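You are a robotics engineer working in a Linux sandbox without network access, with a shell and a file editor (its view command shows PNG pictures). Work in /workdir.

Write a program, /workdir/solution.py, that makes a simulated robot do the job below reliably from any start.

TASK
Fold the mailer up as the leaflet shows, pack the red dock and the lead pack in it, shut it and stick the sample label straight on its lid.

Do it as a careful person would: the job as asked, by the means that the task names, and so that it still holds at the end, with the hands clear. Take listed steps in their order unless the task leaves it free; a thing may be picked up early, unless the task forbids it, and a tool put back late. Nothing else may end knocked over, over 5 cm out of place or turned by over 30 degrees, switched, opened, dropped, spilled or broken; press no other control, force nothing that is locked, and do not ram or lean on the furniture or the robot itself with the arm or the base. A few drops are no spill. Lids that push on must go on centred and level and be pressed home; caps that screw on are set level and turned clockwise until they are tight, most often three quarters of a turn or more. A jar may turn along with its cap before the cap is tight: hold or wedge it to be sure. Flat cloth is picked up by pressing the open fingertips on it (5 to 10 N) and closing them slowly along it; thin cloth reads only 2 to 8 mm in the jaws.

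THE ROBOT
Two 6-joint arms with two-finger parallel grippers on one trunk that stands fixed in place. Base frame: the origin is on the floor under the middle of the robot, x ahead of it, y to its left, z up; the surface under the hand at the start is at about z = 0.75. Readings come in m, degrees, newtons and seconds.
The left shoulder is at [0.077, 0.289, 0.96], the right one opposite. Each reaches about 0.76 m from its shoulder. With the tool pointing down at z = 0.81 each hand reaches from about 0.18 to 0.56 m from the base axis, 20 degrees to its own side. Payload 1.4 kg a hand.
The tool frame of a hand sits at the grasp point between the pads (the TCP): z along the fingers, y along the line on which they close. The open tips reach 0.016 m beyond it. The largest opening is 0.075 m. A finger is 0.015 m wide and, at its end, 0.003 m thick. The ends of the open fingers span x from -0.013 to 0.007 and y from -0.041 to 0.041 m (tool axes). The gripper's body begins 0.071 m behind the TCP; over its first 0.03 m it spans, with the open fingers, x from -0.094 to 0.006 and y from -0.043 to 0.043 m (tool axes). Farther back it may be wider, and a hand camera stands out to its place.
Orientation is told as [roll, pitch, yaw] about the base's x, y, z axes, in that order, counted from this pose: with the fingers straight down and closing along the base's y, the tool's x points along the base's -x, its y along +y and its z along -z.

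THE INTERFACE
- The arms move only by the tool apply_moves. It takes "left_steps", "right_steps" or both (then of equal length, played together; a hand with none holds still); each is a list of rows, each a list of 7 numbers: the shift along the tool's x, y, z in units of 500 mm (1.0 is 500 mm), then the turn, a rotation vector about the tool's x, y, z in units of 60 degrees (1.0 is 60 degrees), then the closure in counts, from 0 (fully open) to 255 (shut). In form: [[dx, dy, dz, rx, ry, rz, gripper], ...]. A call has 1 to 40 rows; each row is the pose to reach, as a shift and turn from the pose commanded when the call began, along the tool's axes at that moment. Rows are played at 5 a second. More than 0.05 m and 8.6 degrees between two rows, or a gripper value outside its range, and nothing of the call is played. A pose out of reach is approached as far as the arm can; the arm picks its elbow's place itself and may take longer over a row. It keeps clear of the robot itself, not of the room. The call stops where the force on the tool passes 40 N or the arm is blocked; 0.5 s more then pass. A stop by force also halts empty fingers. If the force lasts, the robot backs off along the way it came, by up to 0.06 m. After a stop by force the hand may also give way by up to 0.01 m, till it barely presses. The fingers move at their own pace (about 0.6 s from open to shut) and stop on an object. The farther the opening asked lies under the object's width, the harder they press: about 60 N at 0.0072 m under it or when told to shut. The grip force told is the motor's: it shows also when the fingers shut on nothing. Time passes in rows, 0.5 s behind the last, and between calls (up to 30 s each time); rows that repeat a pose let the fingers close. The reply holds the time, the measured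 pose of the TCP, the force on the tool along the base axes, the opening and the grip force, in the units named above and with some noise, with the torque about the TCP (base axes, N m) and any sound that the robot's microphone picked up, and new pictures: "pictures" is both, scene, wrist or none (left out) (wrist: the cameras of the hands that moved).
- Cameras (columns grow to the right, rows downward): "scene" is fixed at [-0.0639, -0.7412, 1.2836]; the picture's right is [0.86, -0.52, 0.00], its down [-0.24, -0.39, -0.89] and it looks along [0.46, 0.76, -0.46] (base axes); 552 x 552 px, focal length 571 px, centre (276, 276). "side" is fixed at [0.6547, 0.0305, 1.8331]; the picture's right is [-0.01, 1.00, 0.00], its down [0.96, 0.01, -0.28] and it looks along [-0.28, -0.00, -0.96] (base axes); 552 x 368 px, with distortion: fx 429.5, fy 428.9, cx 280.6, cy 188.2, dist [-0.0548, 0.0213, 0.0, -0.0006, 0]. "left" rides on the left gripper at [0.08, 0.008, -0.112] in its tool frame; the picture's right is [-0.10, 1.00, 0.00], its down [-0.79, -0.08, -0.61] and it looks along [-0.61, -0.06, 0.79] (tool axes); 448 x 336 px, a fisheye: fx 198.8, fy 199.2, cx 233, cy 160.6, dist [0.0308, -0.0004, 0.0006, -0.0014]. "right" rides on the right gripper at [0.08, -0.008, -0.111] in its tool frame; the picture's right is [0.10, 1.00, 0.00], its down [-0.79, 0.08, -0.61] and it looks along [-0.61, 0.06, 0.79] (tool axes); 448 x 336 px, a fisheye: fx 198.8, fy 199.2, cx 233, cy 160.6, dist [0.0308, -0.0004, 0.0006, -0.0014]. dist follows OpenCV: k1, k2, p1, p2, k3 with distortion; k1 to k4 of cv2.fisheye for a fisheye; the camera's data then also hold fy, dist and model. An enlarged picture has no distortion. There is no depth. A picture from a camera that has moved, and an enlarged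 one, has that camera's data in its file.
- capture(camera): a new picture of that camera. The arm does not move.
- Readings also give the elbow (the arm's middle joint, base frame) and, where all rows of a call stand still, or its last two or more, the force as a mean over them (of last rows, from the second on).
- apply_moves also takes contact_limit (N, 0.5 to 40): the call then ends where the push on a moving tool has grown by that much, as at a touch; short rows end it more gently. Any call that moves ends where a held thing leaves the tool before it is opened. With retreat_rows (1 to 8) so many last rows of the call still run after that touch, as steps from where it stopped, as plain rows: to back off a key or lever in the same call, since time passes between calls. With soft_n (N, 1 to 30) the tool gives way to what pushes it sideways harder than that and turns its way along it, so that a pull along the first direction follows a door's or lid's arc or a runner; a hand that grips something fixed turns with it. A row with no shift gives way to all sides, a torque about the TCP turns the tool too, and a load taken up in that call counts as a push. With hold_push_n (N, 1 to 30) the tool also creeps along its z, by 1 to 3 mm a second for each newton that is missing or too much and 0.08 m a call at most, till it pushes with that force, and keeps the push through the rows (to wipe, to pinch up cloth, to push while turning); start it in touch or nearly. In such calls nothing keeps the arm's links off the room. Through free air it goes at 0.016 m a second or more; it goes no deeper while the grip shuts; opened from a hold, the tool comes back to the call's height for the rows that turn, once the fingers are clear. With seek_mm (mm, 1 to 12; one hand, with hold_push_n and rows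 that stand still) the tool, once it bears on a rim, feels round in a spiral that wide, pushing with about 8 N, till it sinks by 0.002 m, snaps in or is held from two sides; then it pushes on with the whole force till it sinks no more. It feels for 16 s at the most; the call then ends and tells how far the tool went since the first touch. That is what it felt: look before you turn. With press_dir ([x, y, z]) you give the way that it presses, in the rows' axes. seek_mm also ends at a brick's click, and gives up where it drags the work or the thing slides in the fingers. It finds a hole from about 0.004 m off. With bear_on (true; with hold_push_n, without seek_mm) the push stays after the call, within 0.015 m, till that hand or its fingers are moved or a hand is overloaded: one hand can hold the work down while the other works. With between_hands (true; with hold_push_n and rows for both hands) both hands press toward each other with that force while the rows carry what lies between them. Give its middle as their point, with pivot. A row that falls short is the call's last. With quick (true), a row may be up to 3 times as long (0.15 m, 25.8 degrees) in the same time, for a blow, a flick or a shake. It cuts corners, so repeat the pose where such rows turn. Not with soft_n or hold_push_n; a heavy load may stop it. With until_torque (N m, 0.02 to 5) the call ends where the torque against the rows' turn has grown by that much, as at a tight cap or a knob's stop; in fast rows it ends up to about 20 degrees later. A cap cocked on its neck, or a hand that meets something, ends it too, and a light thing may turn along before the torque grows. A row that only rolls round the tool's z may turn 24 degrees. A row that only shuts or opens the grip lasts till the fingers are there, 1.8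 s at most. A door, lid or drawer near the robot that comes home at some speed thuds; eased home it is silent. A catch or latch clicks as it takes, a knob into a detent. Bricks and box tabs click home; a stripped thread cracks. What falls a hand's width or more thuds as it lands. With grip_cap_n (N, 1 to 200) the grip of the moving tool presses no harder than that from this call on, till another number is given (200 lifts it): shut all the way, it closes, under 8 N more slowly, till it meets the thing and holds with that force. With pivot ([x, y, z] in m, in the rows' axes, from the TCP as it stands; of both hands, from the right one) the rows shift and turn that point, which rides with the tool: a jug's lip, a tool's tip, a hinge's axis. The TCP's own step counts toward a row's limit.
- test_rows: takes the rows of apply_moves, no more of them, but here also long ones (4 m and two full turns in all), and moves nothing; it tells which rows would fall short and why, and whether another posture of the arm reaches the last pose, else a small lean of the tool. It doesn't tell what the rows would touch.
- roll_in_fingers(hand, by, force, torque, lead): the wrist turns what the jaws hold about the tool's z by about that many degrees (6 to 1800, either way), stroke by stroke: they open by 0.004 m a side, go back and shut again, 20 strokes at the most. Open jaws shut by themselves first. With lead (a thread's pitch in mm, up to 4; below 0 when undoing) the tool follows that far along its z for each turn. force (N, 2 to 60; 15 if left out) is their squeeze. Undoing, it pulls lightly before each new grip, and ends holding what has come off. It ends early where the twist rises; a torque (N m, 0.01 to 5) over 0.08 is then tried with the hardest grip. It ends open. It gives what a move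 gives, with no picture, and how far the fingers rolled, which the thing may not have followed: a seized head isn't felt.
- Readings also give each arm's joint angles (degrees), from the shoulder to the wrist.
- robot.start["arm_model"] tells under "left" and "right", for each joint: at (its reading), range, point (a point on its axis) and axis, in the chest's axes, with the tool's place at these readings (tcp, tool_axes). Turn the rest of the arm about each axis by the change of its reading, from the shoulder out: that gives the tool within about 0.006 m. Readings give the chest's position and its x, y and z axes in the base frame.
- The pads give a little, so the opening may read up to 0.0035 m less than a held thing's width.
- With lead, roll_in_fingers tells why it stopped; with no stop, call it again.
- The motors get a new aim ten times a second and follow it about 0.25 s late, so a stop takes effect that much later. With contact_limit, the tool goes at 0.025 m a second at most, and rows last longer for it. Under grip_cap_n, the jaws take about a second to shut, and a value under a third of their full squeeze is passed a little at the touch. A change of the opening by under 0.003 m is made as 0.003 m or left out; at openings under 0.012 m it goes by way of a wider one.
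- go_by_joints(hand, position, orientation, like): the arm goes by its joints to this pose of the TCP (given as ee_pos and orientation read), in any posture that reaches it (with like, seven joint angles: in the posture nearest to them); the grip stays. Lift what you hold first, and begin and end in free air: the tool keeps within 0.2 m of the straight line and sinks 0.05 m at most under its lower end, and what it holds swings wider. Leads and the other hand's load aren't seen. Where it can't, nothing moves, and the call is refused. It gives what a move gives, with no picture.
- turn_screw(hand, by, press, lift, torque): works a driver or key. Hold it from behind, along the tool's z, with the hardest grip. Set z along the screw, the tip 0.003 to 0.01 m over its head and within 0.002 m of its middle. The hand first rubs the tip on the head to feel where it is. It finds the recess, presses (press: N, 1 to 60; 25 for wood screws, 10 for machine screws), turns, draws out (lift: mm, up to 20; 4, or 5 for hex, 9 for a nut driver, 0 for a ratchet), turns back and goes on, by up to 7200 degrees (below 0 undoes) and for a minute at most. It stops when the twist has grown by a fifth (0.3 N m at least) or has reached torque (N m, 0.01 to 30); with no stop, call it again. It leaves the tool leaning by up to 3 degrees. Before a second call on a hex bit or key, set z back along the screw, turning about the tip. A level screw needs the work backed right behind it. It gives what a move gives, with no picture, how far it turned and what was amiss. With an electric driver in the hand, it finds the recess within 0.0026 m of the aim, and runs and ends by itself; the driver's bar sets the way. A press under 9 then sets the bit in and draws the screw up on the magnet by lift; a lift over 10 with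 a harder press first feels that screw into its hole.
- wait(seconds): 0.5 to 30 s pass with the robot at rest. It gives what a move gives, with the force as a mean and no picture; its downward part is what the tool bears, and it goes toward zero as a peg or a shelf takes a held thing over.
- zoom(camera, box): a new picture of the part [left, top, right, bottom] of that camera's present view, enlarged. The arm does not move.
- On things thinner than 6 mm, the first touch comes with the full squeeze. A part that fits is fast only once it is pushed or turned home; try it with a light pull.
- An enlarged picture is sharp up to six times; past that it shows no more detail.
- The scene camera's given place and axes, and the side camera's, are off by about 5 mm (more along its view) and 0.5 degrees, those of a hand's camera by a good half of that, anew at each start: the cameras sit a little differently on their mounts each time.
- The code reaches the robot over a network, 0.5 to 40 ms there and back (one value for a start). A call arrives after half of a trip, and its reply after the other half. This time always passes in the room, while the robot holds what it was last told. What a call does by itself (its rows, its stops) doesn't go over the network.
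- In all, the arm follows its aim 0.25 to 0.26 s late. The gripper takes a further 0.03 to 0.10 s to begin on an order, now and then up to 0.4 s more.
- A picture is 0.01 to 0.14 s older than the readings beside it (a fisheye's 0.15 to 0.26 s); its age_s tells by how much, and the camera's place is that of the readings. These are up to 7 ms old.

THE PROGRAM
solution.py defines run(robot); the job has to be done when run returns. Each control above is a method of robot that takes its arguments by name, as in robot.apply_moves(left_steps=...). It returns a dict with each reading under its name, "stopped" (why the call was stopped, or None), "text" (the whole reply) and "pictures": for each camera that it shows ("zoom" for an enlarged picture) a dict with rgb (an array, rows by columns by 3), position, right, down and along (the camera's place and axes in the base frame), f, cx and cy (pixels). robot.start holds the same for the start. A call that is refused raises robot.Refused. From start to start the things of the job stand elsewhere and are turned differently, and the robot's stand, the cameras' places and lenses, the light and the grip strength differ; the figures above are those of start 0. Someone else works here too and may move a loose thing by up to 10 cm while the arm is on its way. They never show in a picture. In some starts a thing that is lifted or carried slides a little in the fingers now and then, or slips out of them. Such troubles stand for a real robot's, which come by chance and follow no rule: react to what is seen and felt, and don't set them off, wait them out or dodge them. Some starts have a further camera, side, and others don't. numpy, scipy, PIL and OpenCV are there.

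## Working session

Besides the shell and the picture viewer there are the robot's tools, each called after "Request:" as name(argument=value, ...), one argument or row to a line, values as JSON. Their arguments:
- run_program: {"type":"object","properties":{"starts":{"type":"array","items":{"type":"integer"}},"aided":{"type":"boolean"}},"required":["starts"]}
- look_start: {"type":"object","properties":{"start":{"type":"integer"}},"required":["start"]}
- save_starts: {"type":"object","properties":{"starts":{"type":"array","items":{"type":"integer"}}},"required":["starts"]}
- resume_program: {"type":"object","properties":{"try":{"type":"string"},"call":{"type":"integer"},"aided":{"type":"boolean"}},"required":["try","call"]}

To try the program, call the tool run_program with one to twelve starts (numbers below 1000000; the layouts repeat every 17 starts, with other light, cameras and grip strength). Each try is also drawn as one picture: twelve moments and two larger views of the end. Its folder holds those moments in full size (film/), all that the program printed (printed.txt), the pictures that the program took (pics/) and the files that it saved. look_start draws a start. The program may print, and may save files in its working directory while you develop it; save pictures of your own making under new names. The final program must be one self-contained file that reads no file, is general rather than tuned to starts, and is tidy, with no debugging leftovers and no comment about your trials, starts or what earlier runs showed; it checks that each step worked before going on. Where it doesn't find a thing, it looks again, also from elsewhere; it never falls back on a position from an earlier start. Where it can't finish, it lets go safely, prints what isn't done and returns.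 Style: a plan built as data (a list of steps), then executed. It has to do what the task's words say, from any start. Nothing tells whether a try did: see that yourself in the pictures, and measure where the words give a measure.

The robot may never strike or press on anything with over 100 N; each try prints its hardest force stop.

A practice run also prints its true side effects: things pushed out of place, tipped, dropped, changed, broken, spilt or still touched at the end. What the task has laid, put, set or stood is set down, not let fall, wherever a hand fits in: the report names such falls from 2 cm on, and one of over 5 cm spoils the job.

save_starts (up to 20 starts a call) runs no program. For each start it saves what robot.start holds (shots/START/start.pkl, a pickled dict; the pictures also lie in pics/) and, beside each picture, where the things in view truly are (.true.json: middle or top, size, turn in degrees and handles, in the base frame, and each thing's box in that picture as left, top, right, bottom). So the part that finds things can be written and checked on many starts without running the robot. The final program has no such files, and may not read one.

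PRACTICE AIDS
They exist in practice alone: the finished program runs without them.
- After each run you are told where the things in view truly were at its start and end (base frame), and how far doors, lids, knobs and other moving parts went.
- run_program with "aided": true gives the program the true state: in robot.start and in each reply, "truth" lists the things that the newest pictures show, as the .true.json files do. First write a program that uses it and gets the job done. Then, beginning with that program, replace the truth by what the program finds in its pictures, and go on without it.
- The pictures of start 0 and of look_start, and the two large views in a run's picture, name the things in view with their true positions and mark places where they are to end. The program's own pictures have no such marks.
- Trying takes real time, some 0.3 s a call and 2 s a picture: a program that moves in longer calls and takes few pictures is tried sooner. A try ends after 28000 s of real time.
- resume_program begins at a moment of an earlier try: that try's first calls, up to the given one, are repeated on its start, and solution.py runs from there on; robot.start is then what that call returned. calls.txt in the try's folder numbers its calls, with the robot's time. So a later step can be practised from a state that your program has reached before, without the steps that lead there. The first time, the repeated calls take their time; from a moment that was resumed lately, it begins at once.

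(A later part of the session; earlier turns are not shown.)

```bash
cd /workdir && cat src/h_stroke.py src/i_fold.py
```

```text
# ---------------------------------------------------------------- strokes
PAD, TIPS = mm(5.5, 0, 0), mm(5.5, 2.5, 0)       # half the size of a pad's end and of the shut fingertips


def key(point, axes, opening=SHUT, push=NO_PUSH, folds=None, finger=0, half=TIPS, toward=-EZ, against=None, share=0.0,
        back=0.0, moved=np.eye(4), step=0.008, ways=()):
    """One moment of a stroke: the hand, turned like axes, has its fingertips at point.

    finger (1 or -1) means the inner end of one finger instead. Of a patch of that half size, the corner is meant that
    leads toward; against is a panel's slab that the fingers must stay behind. share blends the stroke's first and
    last free turn, back draws the hand back along its fingers, and moved then carries the whole pose along.
    step is how far a row goes on the way there; ways are the directions in which the work holds the hand back."""
    return dict(point=np.array(point, float), axes=axes, opening=opening, push=np.array(push, float), folds=folds or {},
                finger=finger, half=half, toward=toward, against=against, share=share, back=back, moved=moved, step=step,
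                ways=np.reshape(ways, (-1, 3)))


def overlap(k, R, p):
    """How far the fingers reach through the panel that they push."""
    balls = np.concatenate([(FINGER + [0, k['opening'] / 2, 0, 0]) * [1, s, 1, 1] for s in (1, -1) if s * k['finger'] >= 0])
    centres = apply(pose(R, p), balls[:, :3])
    beside = np.maximum((centres @ k['against'][:8, :3].T + k['against'][:8, 3]).max(-1) - 0.003, 0)
    return np.maximum(((centres - k['point']) @ k['toward'] + balls[:, 3] - 0.001 - 3 * beside).max(-1), 0)


class Stroke:
    """A hand's way, told in the frame of the work, with some freedom in how the hand is turned.

    It comes through free air, meets the work, works and leaves: four lists of keys.
    freedom holds rotation vectors (degrees) for its beginning and its end; slide holds shifts of the whole way."""

    def __init__(self, arm, frame, parts, freedom, touching, slide=(), reach=0.03):
        self.arm, self.frame, self.keys, self.touching, self.reach = arm, frame, sum(parts, []), touching, reach
        self.meets, self.works, self.leaves, _ = np.cumsum([len(part) for part in parts])
        self.freedom = [np.radians(np.reshape(f, (-1, 3))) for f in freedom]
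        self.slide = np.reshape(slide, (-1, 3))
        self.size = sum(map(len, self.freedom)) + len(self.slide)
        self.x, self.offset = np.zeros(self.size), np.zeros(3)
        self.openings = np.array([k['opening'] for k in self.keys])
        self.pushes = np.array([k['push'] for k in self.keys]) @ frame[:3, :3].T

    def poses(self, X=None):
        if X is None:
            return shift(self.offset) @ self.poses(self.x[None])[:, 0]
        first, change, slide = np.split(2 * np.tanh(X / 2), np.cumsum([len(f) for f in self.freedom]), 1)
        first, poses = rv(first @ self.freedom[0]), []
        for k in self.keys:
            R = (rv(k['share'] * change @ self.freedom[1]) @ first if k['share'] else first) @ k['axes']
            corner = k['finger'] * k['opening'] / 2 * EY + k['half'] * np.tanh(8 * k['toward'] @ R)
            p = k['point'] + slide @ self.slide - turned(R, corner)
            if k['against'] is not None:
                p = p - overlap(k, R, p)[:, None] * k['toward']
            poses.append(self.frame @ k['moved'] @ pose(R, p - k['back'] * R[..., 2]))
        return np.array(poses)

    def play(self, rig, first, last=None):
        part = slice(first, last)
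        if self.keys[part]:
            steps = np.array([k['step'] for k in self.keys[part]])
            rig.move(self.arm, self.poses()[part], self.openings[part], self.pushes[part], steps, 5.0)

    def come(self, rig):
        rig.travel(self.arm, self.poses()[0], self.openings[0])
        self.play(rig, 1, self.meets)

    def meet(self, rig):
        self.play(rig, self.meets, self.works)

    def work(self, rig):
        """Plays key by key, pushing on harder where the hand is held back. False if the hand lost its way."""
        arm, poses, extra = self.arm, self.poses(), 0.0
        for n in range(self.works, self.leaves):
            k = self.keys[n]
            ways = k['ways'] @ self.frame[:3, :3].T
            extra = extra + np.zeros(len(ways))
            for _ in range(3 if n == self.leaves - 1 else 1):
                rig.move(arm, poses[n], k['opening'], self.pushes[n] + extra @ ways, k['step'], 5.0)
                rig.flush()
                miss = (arm.goal - arm.pose)[:3, 3]
                log('    ', n, '@%d' % rig.robot.n, (miss @ self.frame[:3, :3] * 1e3).round(), extra.round(1), ang(rig, *k['folds']), np.round(list(k['folds'].values())), ang(rig, *WATCH), 'w', round(arm.width * 1e3), round(k['opening'] * 1e3))  # DEV
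                if norm(miss) > 0.025:
                    return False
                leads = give(arm.hand, arm.aim, ways)
                extra = np.clip(extra + 0.8 * np.linalg.solve(leads * STIFFNESS @ leads.T, ways @ miss), -5, 5)
                if norm(ways @ miss) < 0.003:
                    break
        return True

    def leave(self, rig):
        self.play(rig, self.leaves)

    def bodies(self):
        return self.arm.bodies(self.poses(), self.openings, self.pushes)

    def tightness(self, X, room, others, weight=1.0):
        """How tight the way is at each key: 0 with room to spare, 1 at a touch or a joint's stop."""
        arm, tight = self.arm, []
        for n, (k, T, push) in enumerate(zip(self.keys, self.poses(X), self.pushes)):
            q = ik(arm.hand, T)
            balls, led = arm_balls(arm.hand, q, k['opening']), q - arm.offset + give(arm.hand, q, push)
            touching = self.touching if self.meets <= n < len(self.keys) - 1 else ()
            parts = [room.crowding(balls, k['folds'], touching, self.reach), strain(q - arm.offset), strain(led)]
            if k['against'] is None:
                parts.append(1 - T[:, :3, 2] @ (self.frame @ k['moved'])[:3, :3] @ k['toward'] / 0.15)
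            if others is not None:
                parts.append(weight * others.crowding(balls))
                if push.any():
                    parts.append(weight * others.crowding(arm_balls(arm.hand, led, k['opening'])))
            tight.append(np.max(parts, 0))
        return np.array(tight)

    def choose(self, room, others=None, weight=1.0, spread=1.0):
        """Picks the free turns that leave the most room; others is the other arm's sweep."""
        def cost(X):
            tight = self.tightness(X, room, others, weight) ** 2
            return tight.max(0) + 0.3 * tight.mean(0) + 0.03 * (X ** 2).sum(1)
        self.cost, self.x = search(cost, self.size, self.x, count=40, rounds=5, spread=spread)
        self.tight = self.tightness(self.x[None], room, others).max()
        return self


def best_of(strokes, room, others=None):
    return min((s.choose(room, others) for s in strokes), key=lambda s: s.cost)


def plan_pair(room, strokes, holds):
    """The best stroke of one hand together with a hold of the other."""
    best = (np.inf, None, None)
    for stroke in sorted((s.choose(room) for s in strokes), key=lambda s: s.cost):
        if stroke.cost > min(best[0] - 0.05, 1.5):
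            break
        hold = holds(stroke).choose(room)
        for weight in (0.2, 0.5, 1.0):
            hold.choose(room, Sweep(stroke.bodies()), weight, 0.7)
            stroke.choose(room, Sweep(hold.bodies()), weight, 0.7)
            if hold.tight < 0.3:
                break
        hold.tight = hold.tightness(hold.x[None], room, Sweep(stroke.bodies())).max()
        best = min(best, (stroke.cost + hold.cost, stroke, hold), key=lambda b: b[0])
    _, stroke, hold = best
    if stroke: log('   plan', stroke.arm.hand, strokes.index(stroke), round(stroke.tight, 2), stroke.x.round(1), round(hold.tight, 2), hold.x.round(1))  # DEV
    if stroke is None or max(stroke.tight, hold.tight) > 0.9:
        [why(s, room) for s in strokes] if stroke is None else (why(stroke, room, Sweep(hold.bodies())), why(hold, room, Sweep(stroke.bodies())))  # DEV
        raise Trouble('there is no room for both hands')
    return stroke, hold

# ---------------------------------------------------------------- folding
HOLD_N, SCOOP_GAP = 22.0, 0.05
ANY_WAY = [(25, 0, 0), (0, 25, 0), (0, 0, 55)]


def panel_pose(room, panel, folds=None):
    return panel_poses(np.eye(4), {**room.folds, **(folds or {})})[panel]


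def sprung(folds, kept=0.5):
    """The folds once the hand has let go."""
    return {name: np.sign(a) * np.clip(abs(a) - 22, 0, kept * abs(a)) for name, a in folds.items()}


def at_ease(arm, frame, point, lean=0.45):
    """Axes, in that frame, of a hand that points down and away from its shoulder."""
    outward = unit((apply(frame, point) - CHAIN[arm.hand][0][0]) * [1, 1, 0]) @ frame[:3, :3]
    return pointing(lean * outward - EZ, -outward)


def holding(rig, centre=(0, 0), play=(12, 20), force=HOLD_N):
    """The other hand's shut fingertips press the flat card on the bench during a stroke."""
    def hold(stroke):
        arm, states = rig.other(stroke.arm), [k['folds'] for k in stroke.keys]
        tips = dict(point=mm(*centre, 1.6), axes=at_ease(arm, rig.room.M, mm(*centre, 0)))
        parts = ([key(back=0.07, **tips), key(back=0.008, step=0.014, **tips)],
                 [key(push=-1.5 * EZ, step=0.002, **tips), key(push=-force * EZ, **tips)],
                 [key(push=-force * EZ, folds=folds, **tips) for folds in states[stroke.works:stroke.leaves][::-2][:3]],
                 [key(push=-1.5 * EZ, folds=states[-1], **tips), key(back=0.07, step=0.015, folds=states[-1], **tips)])
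        return Stroke(arm, rig.room.M, parts, (ANY_WAY, ()), ('bench',), [mm(play[0], 0, 0), mm(0, play[1], 0)])
    return hold


def perform(rig, strokes, holds, dwell=0, by_touch=False):
    """One hand holds the mailer down while the other plays the best of the strokes."""
    stroke, hold = plan_pair(rig.room, strokes, holds)
    arm = stroke.arm
    rig.clear_way(arm, hold.bodies())
    hold.come(rig)
    hold.meet(rig)
    stroke.come(rig)
    rig.settle(arm, 0.0025, 2)
    stroke.meet(rig)
    if by_touch:
        rig.flush()
        stroke.offset = np.clip((arm.pose - arm.goal)[:3, 3], -0.005, 0.005)
        log('   offset', (stroke.offset @ rig.room.M[:3, :3] * 1e3).round(1))  # DEV
    if stroke.work(rig):
        if dwell:
            rig.wait(dwell)
        stroke.leave(rig)
    else:
        rig.move(arm, arm.goal, max(arm.opening, 0.02))
        rig.rise(arm)
    rig.flush()
    hold.leave(rig)


def perform_alone(rig, strokes):
    stroke = best_of(strokes, rig.room)
    log('   plan', stroke.arm.hand, strokes.index(stroke), round(stroke.tight, 2), stroke.x.round(1))  # DEV
    if stroke.tight > 0.9:
        why(stroke, rig.room)  # DEV
        raise Trouble('there is no room for the hand')
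    rig.clear_way(rig.other(stroke.arm), stroke.bodies())
    stroke.come(rig)
    rig.settle(stroke.arm, 0.002, 2)
    stroke.meet(rig)
    stroke.work(rig)
    stroke.leave(rig)


def scooping(arm, room, panel, edge, inward, moments, slide=()):
    """One pad meets a panel's edge and carries it up, with the other finger over the card.

    A moment gives the folds, how far the edge has climbed the pad, and the push along the card and across it."""
    along, foot, strokes = np.cross(EZ, inward), edge * [1, 1, 0], []
    start = apply(panel_pose(room, panel), foot)
    gained = np.clip(start[2], 0, 0.01)
    start, down = start - gained * EZ, (-2.0 if start[2] < 0.012 else 0.0) * EZ
    for s in (1, -1):
        axes = pointing(np.tan(np.radians(4)) * inward - EZ, s * along)
        pad, before, work = dict(axes=axes, opening=SCOOP_GAP, finger=-np.sign(axes[:, 1] @ inward), half=PAD), start - 0.008 * inward, []
        for folds, climb, push, lift in moments:
            T = panel_pose(room, panel, folds)
            point, share = apply(T, foot) - max(climb / 1000, gained) * EZ, np.clip(2 * T[:3, 2] @ inward - 0.8, 0, 1)
            work.append(key(point, push=T[:3, :3] @ (push * inward + lift * EZ), folds=folds, share=share, ways=T[:3, 2], **pad))
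        after = dict(pad, point=apply(panel_pose(room, panel, sprung(folds)), foot) - 0.012 * inward, share=share, folds=sprung(folds))
        parts = ([key(before, back=0.045, **pad), key(before + 0.008 * EZ, step=0.012, **pad)],
                 [key(before, push=down, step=0.002, **pad), key(start, push=moments[0][2] * inward + down, step=0.003, **pad)],
                 work, [key(back=-0.004, **after), key(back=0.03, step=0.014, **after)])
        strokes.append(Stroke(arm, room.M, parts, ([15 * inward], [20 * inward, 12 * along, 8 * EZ]), ('bench', panel), slide, 0.04))
    return strokes


def arc(creases, rest, peak, lift):
    """The moments of a scoop about creases that bend together. A flat panel is only kinked: friction alone carries its edge."""
    if rest < 2.8:
        return [(dict.fromkeys(creases, a), 0, 3.0 + 0.085 * lift * a, lift * a / 20) for a in (6, 13, 20, 27)]
    angles = [a for a in (14, 25, 40, 56, 72, 90) if rest + 4 < a < peak - 6] + [peak]
    return [(dict.fromkeys(creases, a), np.interp(a, [45, 90], [0, 10]), np.interp(a, [25, 60], [1.2 + lift, 0]),
             lift * min(1, (a - rest) / 26)) for a in angles]


def raise_front(rig, peak=90):
    room = rig.room
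    moments = arc(['front'], room.folds['front'], peak, 2.8)
    strokes = [stroke for arm in rig.arms.values()
               for stroke in scooping(arm, room, 'front', mm(-LID_X, arm.s * 36, 0), EX, moments, [mm(0, 8, 0)])]
    perform(rig, strokes, holding(rig, (12, 0)), by_touch=True)


def lift_wing(rig, side, peak=70):
    room, wing, s = rig.room, 'wing ' + side, SIDE[side]
    strokes = scooping(rig.arms[side], room, wing, mm(174, s * 128.1, 0), -s * EY, arc([wing], room.folds[wing], peak, 1.7), [mm(3, 0, 0)])
    perform(rig, strokes, holding(rig, (155, -s * 15)), by_touch=True)


def kink_side(rig, side):
    room, s, creases = rig.room, SIDE[side], ['top ' + side, 'inner ' + side]
    moments = [(dict(zip(creases, folds)), 0, push, lift) for folds, push, lift in [((6, 6), 4.2, 0.6), ((13, 13), 5.6, 1.1), ((15, 24), 6.2, 1.4), ((14, 40), 5.5, 1.2)]]
    strokes = [stroke for x in (-24, 24) for stroke in
               scooping(rig.arms[side], room, creases[1], mm(x, s * 211.6, 0), -s * EY, moments, [mm(3, 0, 0)])]
    perform(rig, strokes, holding(rig, (0, -s * 15), (5, 20)), by_touch=True)


def pinching(arm, room, panel, point, inward, moments, turns=(0,), slide=()):
    """The pads take a panel by its faces, from its edge, and lead it through the moments (folds, push, way)."""
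    strokes, after = [], {**sprung(moments[-1][0], 0.58), panel: room.folds[panel]}
    for s in (1, -1):
        for turn in turns:
            fingers = rot(EZ, turn) @ inward
            pads = dict(point=point, axes=pointing(fingers, s * np.cross(EZ, fingers)), half=NO_PUSH, toward=inward)
            first, last = dict(pads, moved=panel_pose(room, panel)), dict(pads, moved=panel_pose(room, panel, after), folds=after)
            between = {name: (a + after[name]) / 2 for name, a in moments[-1][0].items()}
            parts = ([key(opening=0.024, back=back, step=0.008, **first) for back in (0.06, 0.0)], [key(**first)] * 4,
                     [key(folds=folds, push=push * way, ways=way, moved=panel_pose(room, panel, folds), **pads) for folds, push, way in moments],
                     [key(folds=between, moved=panel_pose(room, panel, between), **pads), key(**last)]
                     + [key(opening=0.024, back=back, step=0.01, **last) for back in (0.0, 0.0, 0.06)])
            strokes.append(Stroke(arm, room.M, parts, ([15 * EZ], ()), (panel,), slide, 0.06))
    return strokes


def raise_back(rig, side, peak=153, lid=-98):
    room, wing, s = rig.room, 'wing ' + side, SIDE[side]
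    angles = [a for a in (8, 25, 50, 75, 98, 120, 138) if room.folds['back'] + 4 < a < peak - 6] + [peak]
    moments = [({'back': a, 'lid': min(room.folds['lid'], np.interp(a, [20, peak], [0, lid]))}, np.interp(a, [0, 45], [0, 4.5]), rot(-EY, a) @ EZ)
               for a in angles]
    strokes = pinching(rig.arms[side], room, wing, mm(170, s * 102, 0.8), -s * EY, moments, (25 * s,))
    perform(rig, strokes, holding(rig, (-28, -s * 20), (4, 20)), dwell=12, by_touch=True)


def on_face(room, panel, spot, folds):
    """The part of a key that puts the fingers against a panel's outer face."""
    T = panel_pose(room, panel, folds)
    return dict(point=apply(T, spot), toward=T[:3, 2], against=PANEL_SLABS[list(PANELS).index(panel)] @ inv(T))


def pressing(arm, room, panel, spot, peak, force, axes, slide=(), tip_first=False):
    """The shut fingers push a standing panel round its crease, to the peak angle and back."""
    rest = room.folds[panel]
    after = {panel: max(rest, 0.55 * peak)}

    def at(angle, **more):
        face = on_face(room, panel, spot, {panel: angle})
        leaned = pointing(axes[:, 2] + max(0, 0.42 - axes[:, 2] @ face['toward']) * face['toward'], axes[:, 0]) if tip_first else axes
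        return key(axes=leaned, share=np.clip((angle - rest) / (peak - rest), 0, 1), **face, **more)
    work = []
    for angle in np.linspace(rest, peak, int((peak - rest) / 22) + 2)[1:]:
        way = panel_pose(room, panel, {panel: angle})[:3, 2]
        work.append(at(angle, folds={panel: angle}, push=force * np.interp(angle - rest, [0, 20, 100], [0, 0.5, 1]) * way, ways=way))
    clear = after[panel] - 22
    parts = ([at(rest - 15, back=0.07), at(rest - 15, back=0.035, step=0.014), at(rest - 15, step=0.01)], [], work,
             [at(a, folds={panel: max(a, after[panel])}, step=0.01) for a in np.linspace(peak, clear, 4)[1:]]
             + [at(clear, folds=after, back=0.06, step=0.014)])
    return Stroke(arm, room.M, parts, (ANY_WAY, 0.5 * np.array(ANY_WAY)), (panel,), slide, 0.02 if tip_first else 0.07)


def overfold_front(rig, peak=147):
    room = rig.room
    strokes = [pressing(arm, room, 'front', mm(-101, arm.s * 38, 0), peak, 3.6, at_ease(arm, room.M, mm(-60, 0, 0), 0.6), [mm(0, 8, 0)])
               for arm in rig.arms.values()]
    perform(rig, strokes, holding(rig, (32, 0), (4, 28), 14), dwell=15)


def fold_ear(rig, end, side, peak=150):
    room, s, arm = rig.room, SIDE[side], rig.arms[side]
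    spot = mm(65 if end == 'back' else -65, s * 112, 0)
    stroke = pressing(arm, room, end + ' ear ' + side, spot, peak, 1.4, at_ease(arm, room.M, spot * [0.6, 1, 1], 0.35), tip_first=True)
    perform(rig, [stroke], holding(rig, (0, -s * 30), (5, 15), 14), dwell=8)


def right_wall(rig, end):
    """Pressing an ear down on the floor stands its wall upright."""
    room, strokes = rig.room, []
    for side, arm in rig.arms.items():
        ear, spot = end + ' ear ' + side, mm(112 if end == 'back' else -112, arm.s * 95, 0.8)
        for camera in (EY, -EY):
            def at(angle, **more):
                axes = pointing(at_ease(arm, room.M, spot * [0.3, 0.8, 0], 0.25)[:, 2], camera)
                return key(apply(panel_pose(room, ear, {end: angle}), spot), axes, half=NO_PUSH, folds={end: angle}, **more)
            parts = ([at(room.folds[end], back=0.045), at(room.folds[end], back=0.01)], [], [at(92, push=-3 * EZ, step=0.003)],
                     [at(87), at(87, back=0.045)])
            strokes.append(Stroke(arm, room.M, parts, ([8 * EX, 8 * EY, 15 * EZ], ()), (ear,)))
    perform_alone(rig, strokes)


def side_folds(side, outer, rolled):
    return {'outer ' + side: outer, 'top ' + side: rolled / 2, 'inner ' + side: rolled / 2}


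def rolling(arm, room, side):
    """One finger gets under the kinked side flap, lifts it and rolls it over, while the other one keeps the outer wall up."""
    s, inner = SIDE[side], 'inner ' + side
    outer, rolled, inward = room.folds['outer ' + side], room.folds['top ' + side] + room.folds[inner], -s * EY
    # outer wall, both upper creases, the fingertip's place on the inner wall, the hand's lean, the jaws' slack, push inward and upward
    table = [(4, 62, 42, 32, None, 1.4, 0.2), (24, 62, 42, 28, None, 1.3, -0.6), (48, 62, 42, 20, None, 0.9, -1.1),
             (68, 66, 42, 12, 10, 0.5, -1.4), (77, 78, 43, 6, 8, 0.2, -1.7), (78, 100, 44, 3, 3, 0.1, -2.0), (79, 122, 44, 2, 0, 0.3, -2.2),
             (81, 142, 44, 0, 0, 0.8, -2.4), (85, 160, 44, 0, 0, 1.2, -2.4), (90, 180, 44, 0, -1, 1.6, -2.0)]

    def axes(lean):
        return rot(-s * EX, lean) @ pointing(0.42 * EX - EZ, -EX)
    finger, work = np.sign(axes(0)[:, 1] @ inward), []
    for a, b, r, lean, slack, push, lift in table:
        if a > outer:
            folds = side_folds(side, a, max(b, rolled + 10))
            face = on_face(room, inner, mm(-6, s * (INNER_Y + r), 0), folds)
            span = finger * axes(lean)[:, 1] @ (face['point'] - apply(panel_pose(room, 'outer ' + side, folds), mm(-6, s * TOP_Y, 0)))
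            work.append(key(axes=axes(lean), opening=SHUT if slack is None else max(span, 0) + slack / 1000, finger=finger, half=PAD,
                            folds=folds, push=push * inward + lift * EZ, ways=[inward, EZ], share=1 - a / 90, **face))
    edge = apply(panel_pose(room, inner), mm(-6, s * 213, 0))
    low = dict(axes=axes(30), point=edge - min(edge[2], 0.019) * EZ, share=1)
    before, down = dict(low, point=low['point'] - 0.012 * inward), (-1.5 if edge[2] < 0.018 else 0.0) * EZ
    after = dict(axes=axes(0), point=mm(-6, s * 78.6, 20), opening=0.026, folds=folds, half=PAD)
    parts = ([key(back=0.06, **before), key(back=0.012, step=0.012, **before)],
             [key(push=down, step=0.005, **before), key(push=down + inward, **dict(low, point=low['point'] + 0.018 * inward))],
             work, [key(**after), key(**after), key(back=0.07, step=0.012, **after)])
    return Stroke(arm, room.M, parts, ([6 * EY], [15 * EY, 4 * EX, 10 * EZ]), ('bench', 'front ear ' + side, 'back ear ' + side, *folds), [mm(5, 0, 0)], 0.07)


def roll_side(rig, side):
    perform(rig, [rolling(rig.arms[side], rig.room, side)], holding(rig, (0, -SIDE[side] * 35), (5, 12), 14), dwell=2)
```

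```bash
cd /workdir && cat exp/dev.py exp/k1.py exp/p3.py dr.sh mk.sh dry.py last.sh
```

```text
import pickle, os
np.set_printoptions(precision=3, suppress=True, linewidth=170)
def save(name,img): cv2.imwrite(name+'.png',np.ascontiguousarray(img[...,::-1]))
def fzoom(rig,cn,p,rad,name=None):
    V=rig.fixed[cn]
    u,v=V.project(p);k=V.f[0]*rad/np.linalg.norm(p-V.T[:3,3]);a=V.size[0]/V.size[1]
    r=rig.call('zoom',camera=cn,box=[int(max(0,u-k*a)),int(max(0,v-k)),int(min(V.size[0],u+k*a)),int(min(V.size[1],v+k))])
    if name: save(name,r['pictures']['zoom']['rgb'])
    return r
SHORT={'front wall':'front','back wall':'back','lid':'lid','tuck flap':'tuck'}
for _s in SIDE:
    SHORT.update({_s+' front ear':'front ear '+_s,_s+' back ear':'back ear '+_s,_s+' lid wing':'wing '+_s,_s+' outer wall':'outer '+_s,_s+' wall top':'top '+_s,_s+' inner wall':'inner '+_s})
def tfolds(r):
    return {SHORT.get(t['name'][7:],t['name']):t['now'] for t in r.get('truth',[]) if 'now' in t and t['name'].startswith('mailer')}
def tM(r):
    for t in r.get('truth',[]):
        if t['name']=='mailer': return t['centre'],t['yaw']+90,t['tilt']
def abbr(k): return ''.join(w[0] for w in k.split()).upper() if ' ' in k else k
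def tstr(r): return ' '.join('%s=%.0f'%(abbr(k),v) for k,v in sorted(tfolds(r).items()) if abs(v)>0.7)+' M=%s'%(tM(r),)
SEEN={};LASTM=[None]
class Counted:
    def __init__(s,robot,n=0): s.robot=robot;s.n=n;s.last='';s.start=robot.start;s.Refused=robot.Refused
    def __getattr__(s,k):
        f=getattr(s.robot,k)
        def g(**kw):
            s.n+=1;s.last=k;r=f(**kw);SEEN.update(tfolds(r));LASTM[0]=true_M(r) if true_M(r) is not None else LASTM[0]
            return r
        return g
def state_of(rig,extra={}):
    rest={k:v for k,v in rig.__dict__.items() if k not in('robot','reply','arms','left','right','room','fixed')}
    fixed={k:{n:x for n,x in v.__dict__.items() if n not in('rgb','smooth')} for k,v in getattr(rig,'fixed',{}).items()}
    return pickle.dumps((rig.robot.n,{h:a.__dict__ for h,a in rig.arms.items()},fixed,extra,rig.room.__dict__,rest))
AUTO={};_call=Rig.call
def _logged(rig,name,**kw):
    r=_call(rig,name,**kw)
    if 'left_ee_pos' in r: AUTO[rig.robot.n]=state_of(rig)
    return r
Rig.call=_logged
def checkpoint(rig,name,**extra):
    rig.flush()
    if rig.robot.last not in('apply_moves','wait'): rig.wait(0.5)
    open('ck_%s.pkl'%name,'wb').write(state_of(rig,extra))
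    log('CK',name,'call',rig.robot.n)
def load_state(path):
    if '@' in path: d,n=path.split('@');return pickle.loads(pickle.load(open('/workdir/runs/%s/auto.pkl'%d,'rb'))[int(n)])
    return pickle.load(open('/workdir/runs/'+path,'rb'))
def restore(robot,path):
    n,arms,fixed,extra,room,rest=load_state(path)
    rig=Rig(Counted(robot,n));rig.room.__dict__.update(room);rig.__dict__.update(rest)
    for h in arms: rig.arms[h].__dict__.update(arms[h])
    rig.fixed={}
    for k,d in fixed.items(): v=View.__new__(View);v.__dict__=d;rig.fixed[k]=v
    return rig,extra
def true_M(r):
    T={t['name']:t for t in r.get('truth',[])}
    if 'mailer' not in T: return None
    c=T['mailer']['centre'];yaws=[T['mailer']['yaw']+90]
    for n,o in(('front wall',90),('back wall',-90),('left outer wall',0),('right outer wall',180)):
        if 'mailer '+n in T: a=T['mailer '+n]['axis'];yaws.append(yaws[0]+wrap(np.degrees(np.arctan2(a[1],a[0]))-o-yaws[0]))
    return flat_pose(c[0],c[1],np.mean(yaws))
def true_look(rig,expect={}):
    """aided stand-in for the cameras"""
    rig.flush();r=rig.reply if SEEN else rig.call('capture',camera='scene')
    if not r.get('truth'): rig.room.folds.update(expect);return
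    f=SEEN;M=LASTM[0]
    rig.room.folds.update({**{k:0 for k in PANELS if k!="floor"},**rig.room.folds,**f})
    if M is not None:
        if not hasattr(rig,'tfix'): rig.tfix=inv(M)@rig.room.M;rig.tworld=rig.room.M@inv(M)
        rig.room.M=M@rig.tfix
    log('== @%d t%.0f'%(rig.robot.n,rig.reply['t']),' '.join('%s=%.0f'%(abbr(k),v) for k,v in sorted(rig.room.folds.items()) if abs(v)>1.5),'M',(rig.room.M[:2,3]*1e3).round(),round(float(yaw_of(rig.room.M)),1))
def hand_pose(p,fingers,camera):
    z=unit(fingers);x=unit(np.asarray(camera,float)-z*(z@np.asarray(camera,float)))
    return pose(np.array([x,np.cross(z,x),z]).T,mm(*p))
def at(T,p): return pose(T[:3,:3],mm(*p))
def rel(M,a): return ((inv(M)@a.pose)[:3,3]*1e3).round(1)
WATCH=[]
def layout(i):
    import json,glob
    return {t['name']:t for f in glob.glob('/workdir/shots/%d/pics/*.true.json'%i) for t in json.load(open(f))['things']}
def true_things(rig):
    """dev: obstacles of a start from the saved truth"""
    L=[layout(i) for i in range(17)]
    T=min(L,key=lambda T:norm(rig.room.M[:2,3]-T['mailer']['centre'][:2])+0.002*abs(yaw_of(rig.room.M)-T['mailer']['yaw']-90) if 'mailer' in T else 9)
    for n,m in(('red dock','dock'),('lead pack','pack'),('sample tray','tray'),('sample label','label')):
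        if n in T: t=T[n];rig.room.things[m]=block(getattr(rig,'tworld',np.eye(4))@flat_pose(*t['centre'][:2],t['yaw']),*t['size'][:2],0,t['foot_top_z'][1]-TABLE_Z)
def home(rig):
    for a in rig.arms.values():
        if gap(a.goal,home_pose(a))[0]>0.01: rig.travel(a,home_pose(a))
def ang(rig,*names): f=SEEN;return '/'.join('%.0f'%f.get(n,-99) for n in names)
def why(st,room,others=None):
    """dev: tightness per key and kind"""
    arm=st.arm;log('why',arm.hand,st.x.round(1))
    for n,(k,T,push) in enumerate(zip(st.keys,st.poses(st.x[None]),st.pushes)):
        q=ik(arm.hand,T);b=arm_balls(arm.hand,q,k['opening']);led=q-arm.offset+give(arm.hand,q,push)
        tc=st.touching if st.meets<=n<len(st.keys)-1 else ();c=room.crowding(b,k['folds'],tc,st.reach)[0];w=''
        if c>0.4:
            bb=np.repeat(b,len(RADII),0);bb[~np.eye(len(RADII),dtype=bool)]=[0.4,0,2];cc=room.crowding(bb,k['folds'],tc,st.reach);j=cc.argmax();w='ball%d@%s'%(j,(apply(inv(room.M),b[0,j])*1e3).round())
        s=max(strain(q-arm.offset)[0],strain(led)[0]);o=others.crowding(b)[0] if others else 0
        if max(c,s,o)>0.4: log('  key',n,'room %.1f %s strain %.1f %s other %.1f'%(c,w,s,np.degrees(q[0]).round() if s>0.4 else '',o))
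def log(*a):
    with open('log.txt','a') as f: print(*a,file=f)
def _one_thread():
    import ctypes
    cv2.setNumThreads(1)
        for f in('scipy_openblas_set_num_threads64_','scipy_openblas_set_num_threads','openblas_set_num_threads64_','openblas_set_num_threads'):
            if hasattr(ctypes.CDLL(l),f): getattr(ctypes.CDLL(l),f)(1)
_one_thread()
def run(robot):
    import traceback
    try: main(robot)
    except Exception: log(''.join(l for l in traceback.format_exc().splitlines(True) if not l.strip().startswith(('~','^')))[-500:])
    pickle.dump(AUTO,open('auto.pkl','wb'))
def step(rig,name,f,expect={}):
    log('##',name);f();true_look(rig,expect);AUTO[rig.robot.n]=state_of(rig)
def chain(rig):
    room=rig.room;F=room.folds
    def until(name,f,expect,ok,n=3):
        for k in range(n):
            if ok(): return
            step(rig,name,f,expect)
        if not ok(): raise Trouble(name)
    WATCH[:]=['front','back']
    until('front',lambda:raise_front(rig),{'front':45},lambda:F['front']>35,4)
    until('over',lambda:overfold_front(rig),{'front':88},lambda:F['front']>84 or F['front ear left']>20,2)
    until('wing',lambda:lift_wing(rig,'left'),{'wing left':36},lambda:F['wing left']>28,4)
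    until('back',lambda:raise_back(rig,'left'),{'back':84,'lid':-54,'back ear left':-12,'back ear right':-12},lambda:F['back']>72 or F['front ear left']>20,2)
    for side in SIDE:
        for end in('front','back'):
            e=end+' ear '+side;until(e,lambda:fold_ear(rig,end,side),{e:88},lambda:F[e]>78,2)
    for end in('front','back'): step(rig,'right '+end,lambda:right_wall(rig,end))
def main(robot):
    if RESUME: rig,X=restore(robot,RESUME)
    else: rig=Rig(Counted(robot));calibrate(rig)
    true_look(rig);true_things(rig) if not rig.room.things else 0
    chain(rig)
def ridge_press(arm,room,side,force=25):
    s=SIDE[side];strokes=[]
    for x in(-38,36):
      for yaw in (0,35):
        for roll in(-90,0,90,180):
            z=rot(EZ,-s*yaw)@unit([0,s*1.7,-1]);axes=rot(z,roll)@pointing(z,-EX)
            tips=dict(point=mm(x,s*77.5,69)+0.011*z,axes=axes)
            parts=([key(**dict(tips,point=tips['point']+mm(0,-s*35,25))),key(**dict(tips,point=tips['point']+0.008*EZ))],[key(push=-1.5*EZ,step=0.002,**tips)],
                   [key(push=-f*EZ,**tips) for f in(6,12,18,force)],[key(**tips),key(**dict(tips,point=tips['point']+mm(0,-s*35,25)))])
            strokes.append(Stroke(arm,room.M,parts,([12*EX,12*EY,20*EZ],()),tuple(side_folds(side,0,0))+('front ear '+side,'back ear '+side),[mm(3,0,0)]))
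    return strokes
def main(robot):
    rig,X=restore(robot,'047_start9@283');room=rig.room;true_look(rig)
    M=room.M;a,b=rig.left,rig.right
    def show(t): log(t,rig.robot.n,rel(M,a),rel(M,b),a.width,rig.reply['left_gripper_force'],b.force.round(),ang(rig,'outer left','top left','inner left','front','back'))
    T0=shift(M[:3,:3]@[0,0.0786-rel(M,a)[1]/1e3,0])@a.goal
    rig.move(a,shift(-0.007*M[:3,1])@T0,0.019,-1.0*M[:3,1]);rig.flush();show('slack')
    others=Sweep(a.bodies());S=ridge_press(b,room,'left')[8:];st=best_of(S,room,others);log(np.round([s.tight for s in S],2),S.index(st))
    if st.tight>0.9: why(st,room,others);return
    st.come(rig);rig.settle(b);show('come');st.meet(rig);rig.flush();show('meet')
    for n in range(st.works,st.leaves):
        st.play(rig,n,n+1);rig.flush();show(n)
    for h in SIDE: save(h,rig.call('capture',camera=h)['pictures'][h]['rgb'])
    rig.move(a,T0,0.0,-1.0*M[:3,1]);rig.grip(a,0,grip_cap_n=30);show('grip')
    st.leave(rig);rig.flush();show('left')
    rig.grip(a,0.025);show('open')
#!/bin/bash
# dr.sh exp ck : build and dry-run
./mk.sh $1 $2; rm -f /tmp/dry/log.txt; python3 dry.py $2; grep -v '^     \|offset' /tmp/dry/log.txt | tail -${3:-12} | cut -c1-150
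#!/bin/bash
# ./mk.sh exp/x.py [RUN@call] : library + dev helpers + experiment
cd /workdir; cat src/[a-x]_*.py exp/dev.py $1 > solution.py; echo "RESUME='$2'" >> solution.py; python3 -m py_compile solution.py
"""dry.py RUN/ck.pkl : runs solution.py on an ideal fake robot (reach check only)"""
import sys,pickle,io,contextlib,traceback,os
import numpy as np
G={'__name__':'sol'};exec(compile(open('/workdir/solution.py').read(),'solution.py','exec'),G)
globals().update({k:G[k] for k in('fk','ik','pose','rv','Rotation','DOWN','FRICTION','BACKLASH')})
n,arms,fixed,extra,*_=G['load_state'](sys.argv[1])
S=pickle.load(open('/workdir/shots/9/start.pkl','rb'))
class Fake:
    class Refused(Exception): pass
    def __init__(s):
        s.q={h:a['q'].copy() for h,a in arms.items()};s.t=0;s.w={h:a['width'] for h,a in arms.items()};s.start=s.reply()
    def reply(s):
        r={'text':'','stopped':None,'t':s.t,'truth':[],'pictures':dict(S['pictures'],zoom=S['pictures']['scene'])}
        for h,q in s.q.items():
            T=fk(h,q)@G['inv'](G['TIP']);r[h+'_ee_pos']=T[:3,3];r[h+'_orientation']=Rotation.from_matrix(T[:3,:3]@DOWN).as_euler('xyz',degrees=True)
            r[h+'_joint angles']=np.insert(np.degrees(q),2,0);r[h+'_gripper_width']=s.w[h];r[h+'_contact_force']=r[h+'_mean force']=r[h+'_torque']=[0,0,0];r[h+'_gripper_force']=0
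        return r
    def apply_moves(s,**k):
        for h in s.q:
            if h+'_steps' in k:
                rows=np.array(k[h+'_steps']);assert len(rows)<=40
                Ds=[np.eye(4)]+[pose(rv(np.radians(60*r[3:6])),0.5*r[:3]) for r in rows]
                for A,B in zip(Ds,Ds[1:]):
                    d,a=G['gap'](A,B)
                    if d>0.05 or a>8.6: print('ROW TOO LONG',h,d,a)
                s.w[h]=0.075*(1-rows[-1,6]/255);n=len(rows)
                s.q[h]=RIG[0].arms[h].aim.copy()
        s.t+=0.5+0.2*n
        return s.reply()
    def __getattr__(s,k): return lambda **kw:s.reply()
RIG=[];_i=G['Rig'].__init__
def init(self,*a): _i(self,*a);RIG[:]=[self]
G['Rig'].__init__=init
os.makedirs('/tmp/dry',exist_ok=True);os.chdir('/tmp/dry')
f=Fake();out=io.StringIO()
try:
    with contextlib.redirect_stdout(out): G['run'](f)
    print('dry ok, t=%.0f'%f.t, out.getvalue()[-int(sys.argv[2]):] if len(sys.argv)>2 else '')
except Exception: print(out.getvalue()[-300:]);print(''.join(traceback.format_exc().splitlines(True)[3:])[-700:])
for l in out.getvalue().splitlines():
    if 'TOO LONG' in l or 'CLASH' in l: print(l)
#!/bin/bash
ls -d /workdir/runs/*/ | sort -V | tail -n ${1:-1} | head -1
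```

```bash
cd /workdir && ./mk.sh exp/k1.py
```

```text
(no output)
```

Request:
run_program(
  starts=[0,3],
  aided=true,
)

```text
start 0: the program ran to its end; ended at 223 s after 115 calls; force stops 0; side effects: none; picture: runs/052_start0/film.png
truly, at the start (base frame, m): mailer middle [0.377, 0.041, 0.751], turned -106.0 degrees; red dock middle [0.244, -0.265, 0.778], turned -106.0 degrees; mailer inside top [0.381, 0.04, 0.752], turned -106.0 degrees; lead pack middle [0.332, -0.296, 0.764], turned -112.0 degrees; sample label middle [0.466, 0.32, 0.825], turned -70.0 degrees; mailer right inner wall middle [0.327, -0.133, 0.751], turned to -0.0 degrees (shut 90.0, open 0.0); mailer right wall top middle [0.336, -0.1, 0.751], turned to -0.0 degrees (shut 90.0, open 0.0); mailer right outer wall middle [0.346, -0.067, 0.751], turned to -0.0 degrees (shut 90.0, open 0.0); mailer right front ear middle [0.271, -0.033, 0.751], turned to -0.0 degrees (shut 90.0, open 0.0); mailer left front ear middle [0.326, 0.161, 0.751], turned to -0.0 degrees (shut 90.0, open 0.0); mailer front wall middle [0.297, 0.064, 0.751], turned to 0.0 degrees (shut 90.0, open 0.0); mailer right back ear middle [0.427, -0.078, 0.751], turned to 0.0 degrees (shut 90.0, open 0.0); mailer left outer wall middle [0.407, 0.15, 0.751], turned to -0.0 degrees (shut 90.0, open 0.0); sample tray middle [0.286, -0.28, 0.756], turned -109.0 degrees; mailer left wall top middle [0.417, 0.183, 0.751], turned to -0.0 degrees (shut 90.0, open 0.0); mailer left inner wall middle [0.426, 0.215, 0.751], turned to -0.0 degrees (shut 90.0, open 0.0)
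truly, at the end (base frame, m): mailer middle [0.377, 0.042, 0.751], turned -106.0 degrees; red dock middle [0.244, -0.265, 0.778], turned -106.0 degrees; mailer inside top [0.381, 0.041, 0.752], turned -106.0 degrees; lead pack middle [0.332, -0.296, 0.764], turned -112.0 degrees; sample label middle [0.466, 0.32, 0.825], turned -70.0 degrees; mailer right front ear middle [0.293, -0.039, 0.78], turned to -6.9 degrees (shut 90.0, open 0.0); mailer left front ear middle [0.365, 0.129, 0.785], turned to 84.9 degrees (shut 90.0, open 0.0); mailer left wall top middle [0.417, 0.184, 0.751], turned to 0.0 degrees (shut 90.0, open 0.0); mailer left inner wall middle [0.426, 0.216, 0.751], turned to 0.0 degrees (shut 90.0, open 0.0); mailer right outer wall middle [0.346, -0.067, 0.751], turned to 0.0 degrees (shut 90.0, open 0.0); mailer left outer wall middle [0.407, 0.151, 0.751], turned to -0.0 degrees (shut 90.0, open 0.0); mailer right back ear middle [0.407, -0.071, 0.78], turned to -0.8 degrees (shut 90.0, open 0.0); mailer front wall middle [0.322, 0.058, 0.782], turned to 79.6 degrees (shut 90.0, open 0.0); mailer right wall top middle [0.337, -0.1, 0.751], turned to 0.0 degrees (shut 90.0, open 0.0); mailer back wall middle [0.434, 0.026, 0.782], turned to 74.7 degrees (shut 90.0, open 0.0); mailer left back ear middle [0.461, 0.123, 0.78], turned to -0.8 degrees (shut 90.0, open 0.0)
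truly, parts that move: mailer right inner wall turns from 90 (shut) to 0 (open) degrees: -0 at the start, -0 to -0 on the way, -0 at the end; mailer right wall top turns from 90 (shut) to 0 (open) degrees: -0 at the start, -0 to -0 on the way, 0 at the end; mailer right outer wall turns from 90 (shut) to 0 (open) degrees: -0 at the start, -0 to -0 on the way, 0 at the end; mailer right front ear turns from 90 (shut) to 0 (open) degrees: -0 at the start, -18.5 to -0 on the way, -6.9 at the end; mailer left front ear turns from 90 (shut) to 0 (open) degrees: -0 at the start, -18.5 to 142.7 on the way, 84.9 at the end; mailer front wall turns from 90 (shut) to 0 (open) degrees: 0 at the start, 0 to 146.1 on the way, 79.6 at the end; mailer right back ear turns from 90 (shut) to 0 (open) degrees: 0 at the start, -8.1 to 0.1 on the way, -0.8 at the end; mailer left outer wall turns from 90 (shut) to 0 (open) degrees: -0 at the start, -0 to -0 on the way, -0 at the end

start 3: the program ran to its end; ended at 233 s after 121 calls; force stops 0; side effects: sample box is still touched; sample label feed is still touched; sample box left back ear is still touched; picture: runs/052_start3/film.png
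truly, at the start (base frame, m): mailer middle [0.385, 0.051, 0.751], turned -93.0 degrees; red dock middle [0.487, -0.235, 0.778], turned 164.0 degrees; mailer inside top [0.389, 0.05, 0.752], turned -93.0 degrees; lead pack middle [0.457, -0.323, 0.764], turned 158.0 degrees; sample label middle [0.351, 0.412, 0.825], turned -112.0 degrees; mailer left front ear middle [0.31, 0.156, 0.751], turned to -0.0 degrees (shut 90.0, open 0.0); mailer front wall middle [0.303, 0.055, 0.751], turned to 0.0 degrees (shut 90.0, open 0.0); mailer left outer wall middle [0.391, 0.163, 0.751], turned to -0.0 degrees (shut 90.0, open 0.0); mailer left wall top middle [0.393, 0.198, 0.751], turned to -0.0 degrees (shut 90.0, open 0.0); mailer left inner wall middle [0.395, 0.231, 0.751], turned to -0.0 degrees (shut 90.0, open 0.0); mailer right front ear middle [0.298, -0.046, 0.751], turned to -0.0 degrees (shut 90.0, open 0.0); mailer left back ear middle [0.472, 0.147, 0.751], turned to 0.0 degrees (shut 90.0, open 0.0); mailer back wall middle [0.468, 0.046, 0.751], turned to -0.0 degrees (shut 90.0, open 0.0); mailer right outer wall middle [0.379, -0.062, 0.751], turned to -0.0 degrees (shut 90.0, open 0.0); mailer right wall top middle [0.377, -0.097, 0.751], turned to -0.0 degrees (shut 90.0, open 0.0); mailer right back ear middle [0.461, -0.055, 0.751], turned to 0.0 degrees (shut 90.0, open 0.0)
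truly, at the end (base frame, m): mailer middle [0.384, 0.05, 0.751], turned -93.0 degrees; red dock middle [0.487, -0.235, 0.778], turned 164.0 degrees; mailer inside top [0.388, 0.05, 0.752], turned -93.0 degrees; lead pack middle [0.457, -0.323, 0.764], turned 158.0 degrees; sample label middle [0.35, 0.412, 0.825], turned -113.0 degrees; mailer left back ear middle [0.438, 0.147, 0.782], turned to 13.5 degrees (shut 90.0, open 0.0); mailer back wall middle [0.437, 0.047, 0.783], turned to 85.9 degrees (shut 90.0, open 0.0); mailer front wall middle [0.328, 0.054, 0.782], turned to 79.3 degrees (shut 90.0, open 0.0); mailer left outer wall middle [0.391, 0.163, 0.751], turned to -0.0 degrees (shut 90.0, open 0.0); mailer left wall top middle [0.393, 0.197, 0.751], turned to 0.0 degrees (shut 90.0, open 0.0); mailer left lid wing middle [0.478, 0.136, 0.856], turned to 39.9 degrees (shut 90.0, open 0.0); mailer right outer wall middle [0.378, -0.063, 0.751], turned to 0.0 degrees (shut 90.0, open 0.0); mailer right back ear middle [0.44, -0.052, 0.781], turned to -22.8 degrees (shut 90.0, open 0.0); mailer left inner wall middle [0.395, 0.231, 0.751], turned to -0.0 degrees (shut 90.0, open 0.0); mailer right front ear middle [0.318, -0.046, 0.78], turned to -8.8 degrees (shut 90.0, open 0.0); mailer left front ear middle [0.354, 0.131, 0.785], turned to 87.9 degrees (shut 90.0, open 0.0)
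truly, parts that move: mailer left front ear turns from 90 (shut) to 0 (open) degrees: -0 at the start, -21.3 to 148.5 on the way, 87.9 at the end; mailer front wall turns from 90 (shut) to 0 (open) degrees: 0 at the start, 0 to 147 on the way, 79.3 at the end; mailer left outer wall turns from 90 (shut) to 0 (open) degrees: -0 at the start, -0 to -0 on the way, -0 at the end; mailer left wall top turns from 90 (shut) to 0 (open) degrees: -0 at the start, -0 to -0 on the way, 0 at the end; mailer left inner wall turns from 90 (shut) to 0 (open) degrees: -0 at the start, -0 to -0 on the way, -0 at the end; mailer right front ear turns from 90 (shut) to 0 (open) degrees: -0 at the start, -21.3 to -0 on the way, -8.8 at the end; mailer left back ear turns from 90 (shut) to 0 (open) degrees: 0 at the start, -46.8 to 13.6 on the way, 13.5 at the end; mailer back wall turns from 90 (shut) to 0 (open) degrees: -0 at the start, -0 to 154.7 on the way, 85.9 at the end
```

```bash
cd /workdir && for r in 052_start0 052_start3; do echo $r; grep -v '^     \|offset' runs/$r/log.txt | tail -24 | cut -c1-190; done; tail -22 runs/052_start3/log.txt | cut -c1-150
```

```text
052_start0
   plan left 0 0.05 [-0.2 -0.7 -0.9 -0.6  0.2  0.8] 0.21 [ 1.   0.5 -0.5 -0.  -0.4]
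== @115 t223 back=75 front=80 FEL=85 FER=-7 lid=-50 WL=44 M [370.  57.] -13.0
## back ear left
why left [ 0.3 -1.2  1.4 -0.5  1.4 -0. ]
  key 0 room 0.0  strain 0.8 [10. 66. 38. 88. 81. 66.] other 0.0
  key 1 room 0.7 ball47@[133. 135. 134.] strain 0.0  other 0.0
  key 3 room 1.2 ball22@[ 48. 125.  40.] strain 0.0  other 0.0
  key 4 room 0.6 ball22@[ 25. 117.  42.] strain 0.0  other 0.0
  key 6 room 0.9 ball9@[-14.  87.  65.] strain 0.0  other 0.0
  key 7 room 1.1 ball40@[-78. -33.  76.] strain 0.0  other 0.0
  key 8 room 1.0 ball22@[21. 49. 47.] strain 0.0  other 0.0
  key 9 room 1.2 ball26@[39. 45. 50.] strain 0.0  other 0.0
  key 10 room 1.1 ball40@[-63. -49.  82.] strain 0.0  other 0.0
  key 11 room 0.8 ball9@[-13.  81.  66.] strain 0.0  other 0.0
File "solution.py", line 1369, in <lambda>
    e=end+' ear '+side;until(e,lambda:fold_ear(rig,end,side),{e:88},lambda:F[e]>78,2)
  File "solution.py", line 1186, in fold_ear
    perform(rig, [stroke], holding(rig, (0, -s * 30), (5, 15), 14), dwell=8)
  File "solution.py", line 1032, in perform
    stroke, hold = plan_pair(rig.room, strokes, holds)
  File "solution.py", line 994, in plan_pair
    raise Trouble('there is no room for both hands')
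<run_path>.Trouble: there is no room for both hands

052_start3
## back
   plan left 1 0.01 [-1.] 0.2 [-0.3  0.3  0.5  0.8  0.2]
== @100 t191 back=83 BEL=-24 BER=-23 front=88 FEL=-9 FER=-9 lid=-52 WL=40 M [377.  45.] -4.0
## front ear left
   plan left 0 0.16 [-0.5 -0.4 -0.7 -0.9 -0.3  0.9] 0.0 [ 0.5  0.1 -0.  -0.2 -0.1]
== @114 t219 back=83 BEL=-24 BER=-23 front=79 FEL=88 FER=-9 lid=-52 WL=40 M [377.  45.] -4.0
## back ear left
   plan left 0 0.69 [-1.7 -0.3  1.1 -1.2  2.   0.3] 0.0 [ 0.1  0.3 -0.   0.  -0.1]
   ! 119 the left wrist leant on something, up to 10 N
   ! 120 the left wrist leant on something, up to 15 N
   ! 120 stops so far: 1
   ! 120 stopped in row 4 (left hand): the arm was blocked; the commanded pose is now the measured one
   ! 121 the left wrist leant on something, up to 8 N
   ! 121 stops so far: 1
ile "solution.py", line 1186, in fold_ear
    perform(rig, [stroke], holding(rig, (0, -s * 30), (5, 15), 14), dwell=8)
  File "solution.py", line 1044, in perform
    if stroke.work(rig):
  File "solution.py", line 928, in work
    rig.flush()
  File "solution.py", line 656, in flush
    raise Trouble('a move fell short: %s' % (reply['stopped'] or 'out of reach'))
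<run_path>.Trouble: a move fell short: stopped in row 4 (left hand): the arm was blocked; the commanded pose is now the measured one

     10 @111 [-0.  3. -2.] [-0.5] 146 [150.] 80/83 w 0 0
== @114 t219 back=83 BEL=-24 BER=-23 front=79 FEL=88 FER=-9 lid=-52 WL=40 M [377.  45.] -4.0
## back ear left
   plan left 0 0.69 [-1.7 -0.3  1.1 -1.2  2.   0.3] 0.0 [ 0.1  0.3 -0.   0.  -0.1]
     3 @118 [ 1. -3.  1.] [0.] -1 [-2.] 79/83 w 0 0
   ! 119 the left wrist leant on something, up to 10 N
     4 @119 [-11.   3.  -9.] [-0.2] 9 [20.] 79/83 w 0 0
   ! 120 the left wrist leant on something, up to 15 N
   ! 120 stops so far: 1
   ! 120 stopped in row 4 (left hand): the arm was blocked; the commanded pose is now the measured one
   ! 121 the left wrist leant on something, up to 8 N
   ! 121 stops so far: 1
ile "solution.py", line 1186, in fold_ear
    perform(rig, [stroke], holding(rig, (0, -s * 30), (5, 15), 14), dwell=8)
  File "solution.py", line 1044, in perform
    if stroke.work(rig):
  File "solution.py", line 928, in work
    rig.flush()
  File "solution.py", line 656, in flush
    raise Trouble('a move fell short: %s' % (reply['stopped'] or 'out of reach'))
<run_path>.Trouble: a move fell short: stopped in row 4 (left hand): the arm was blocked; the commanded pose is now the measured one
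```

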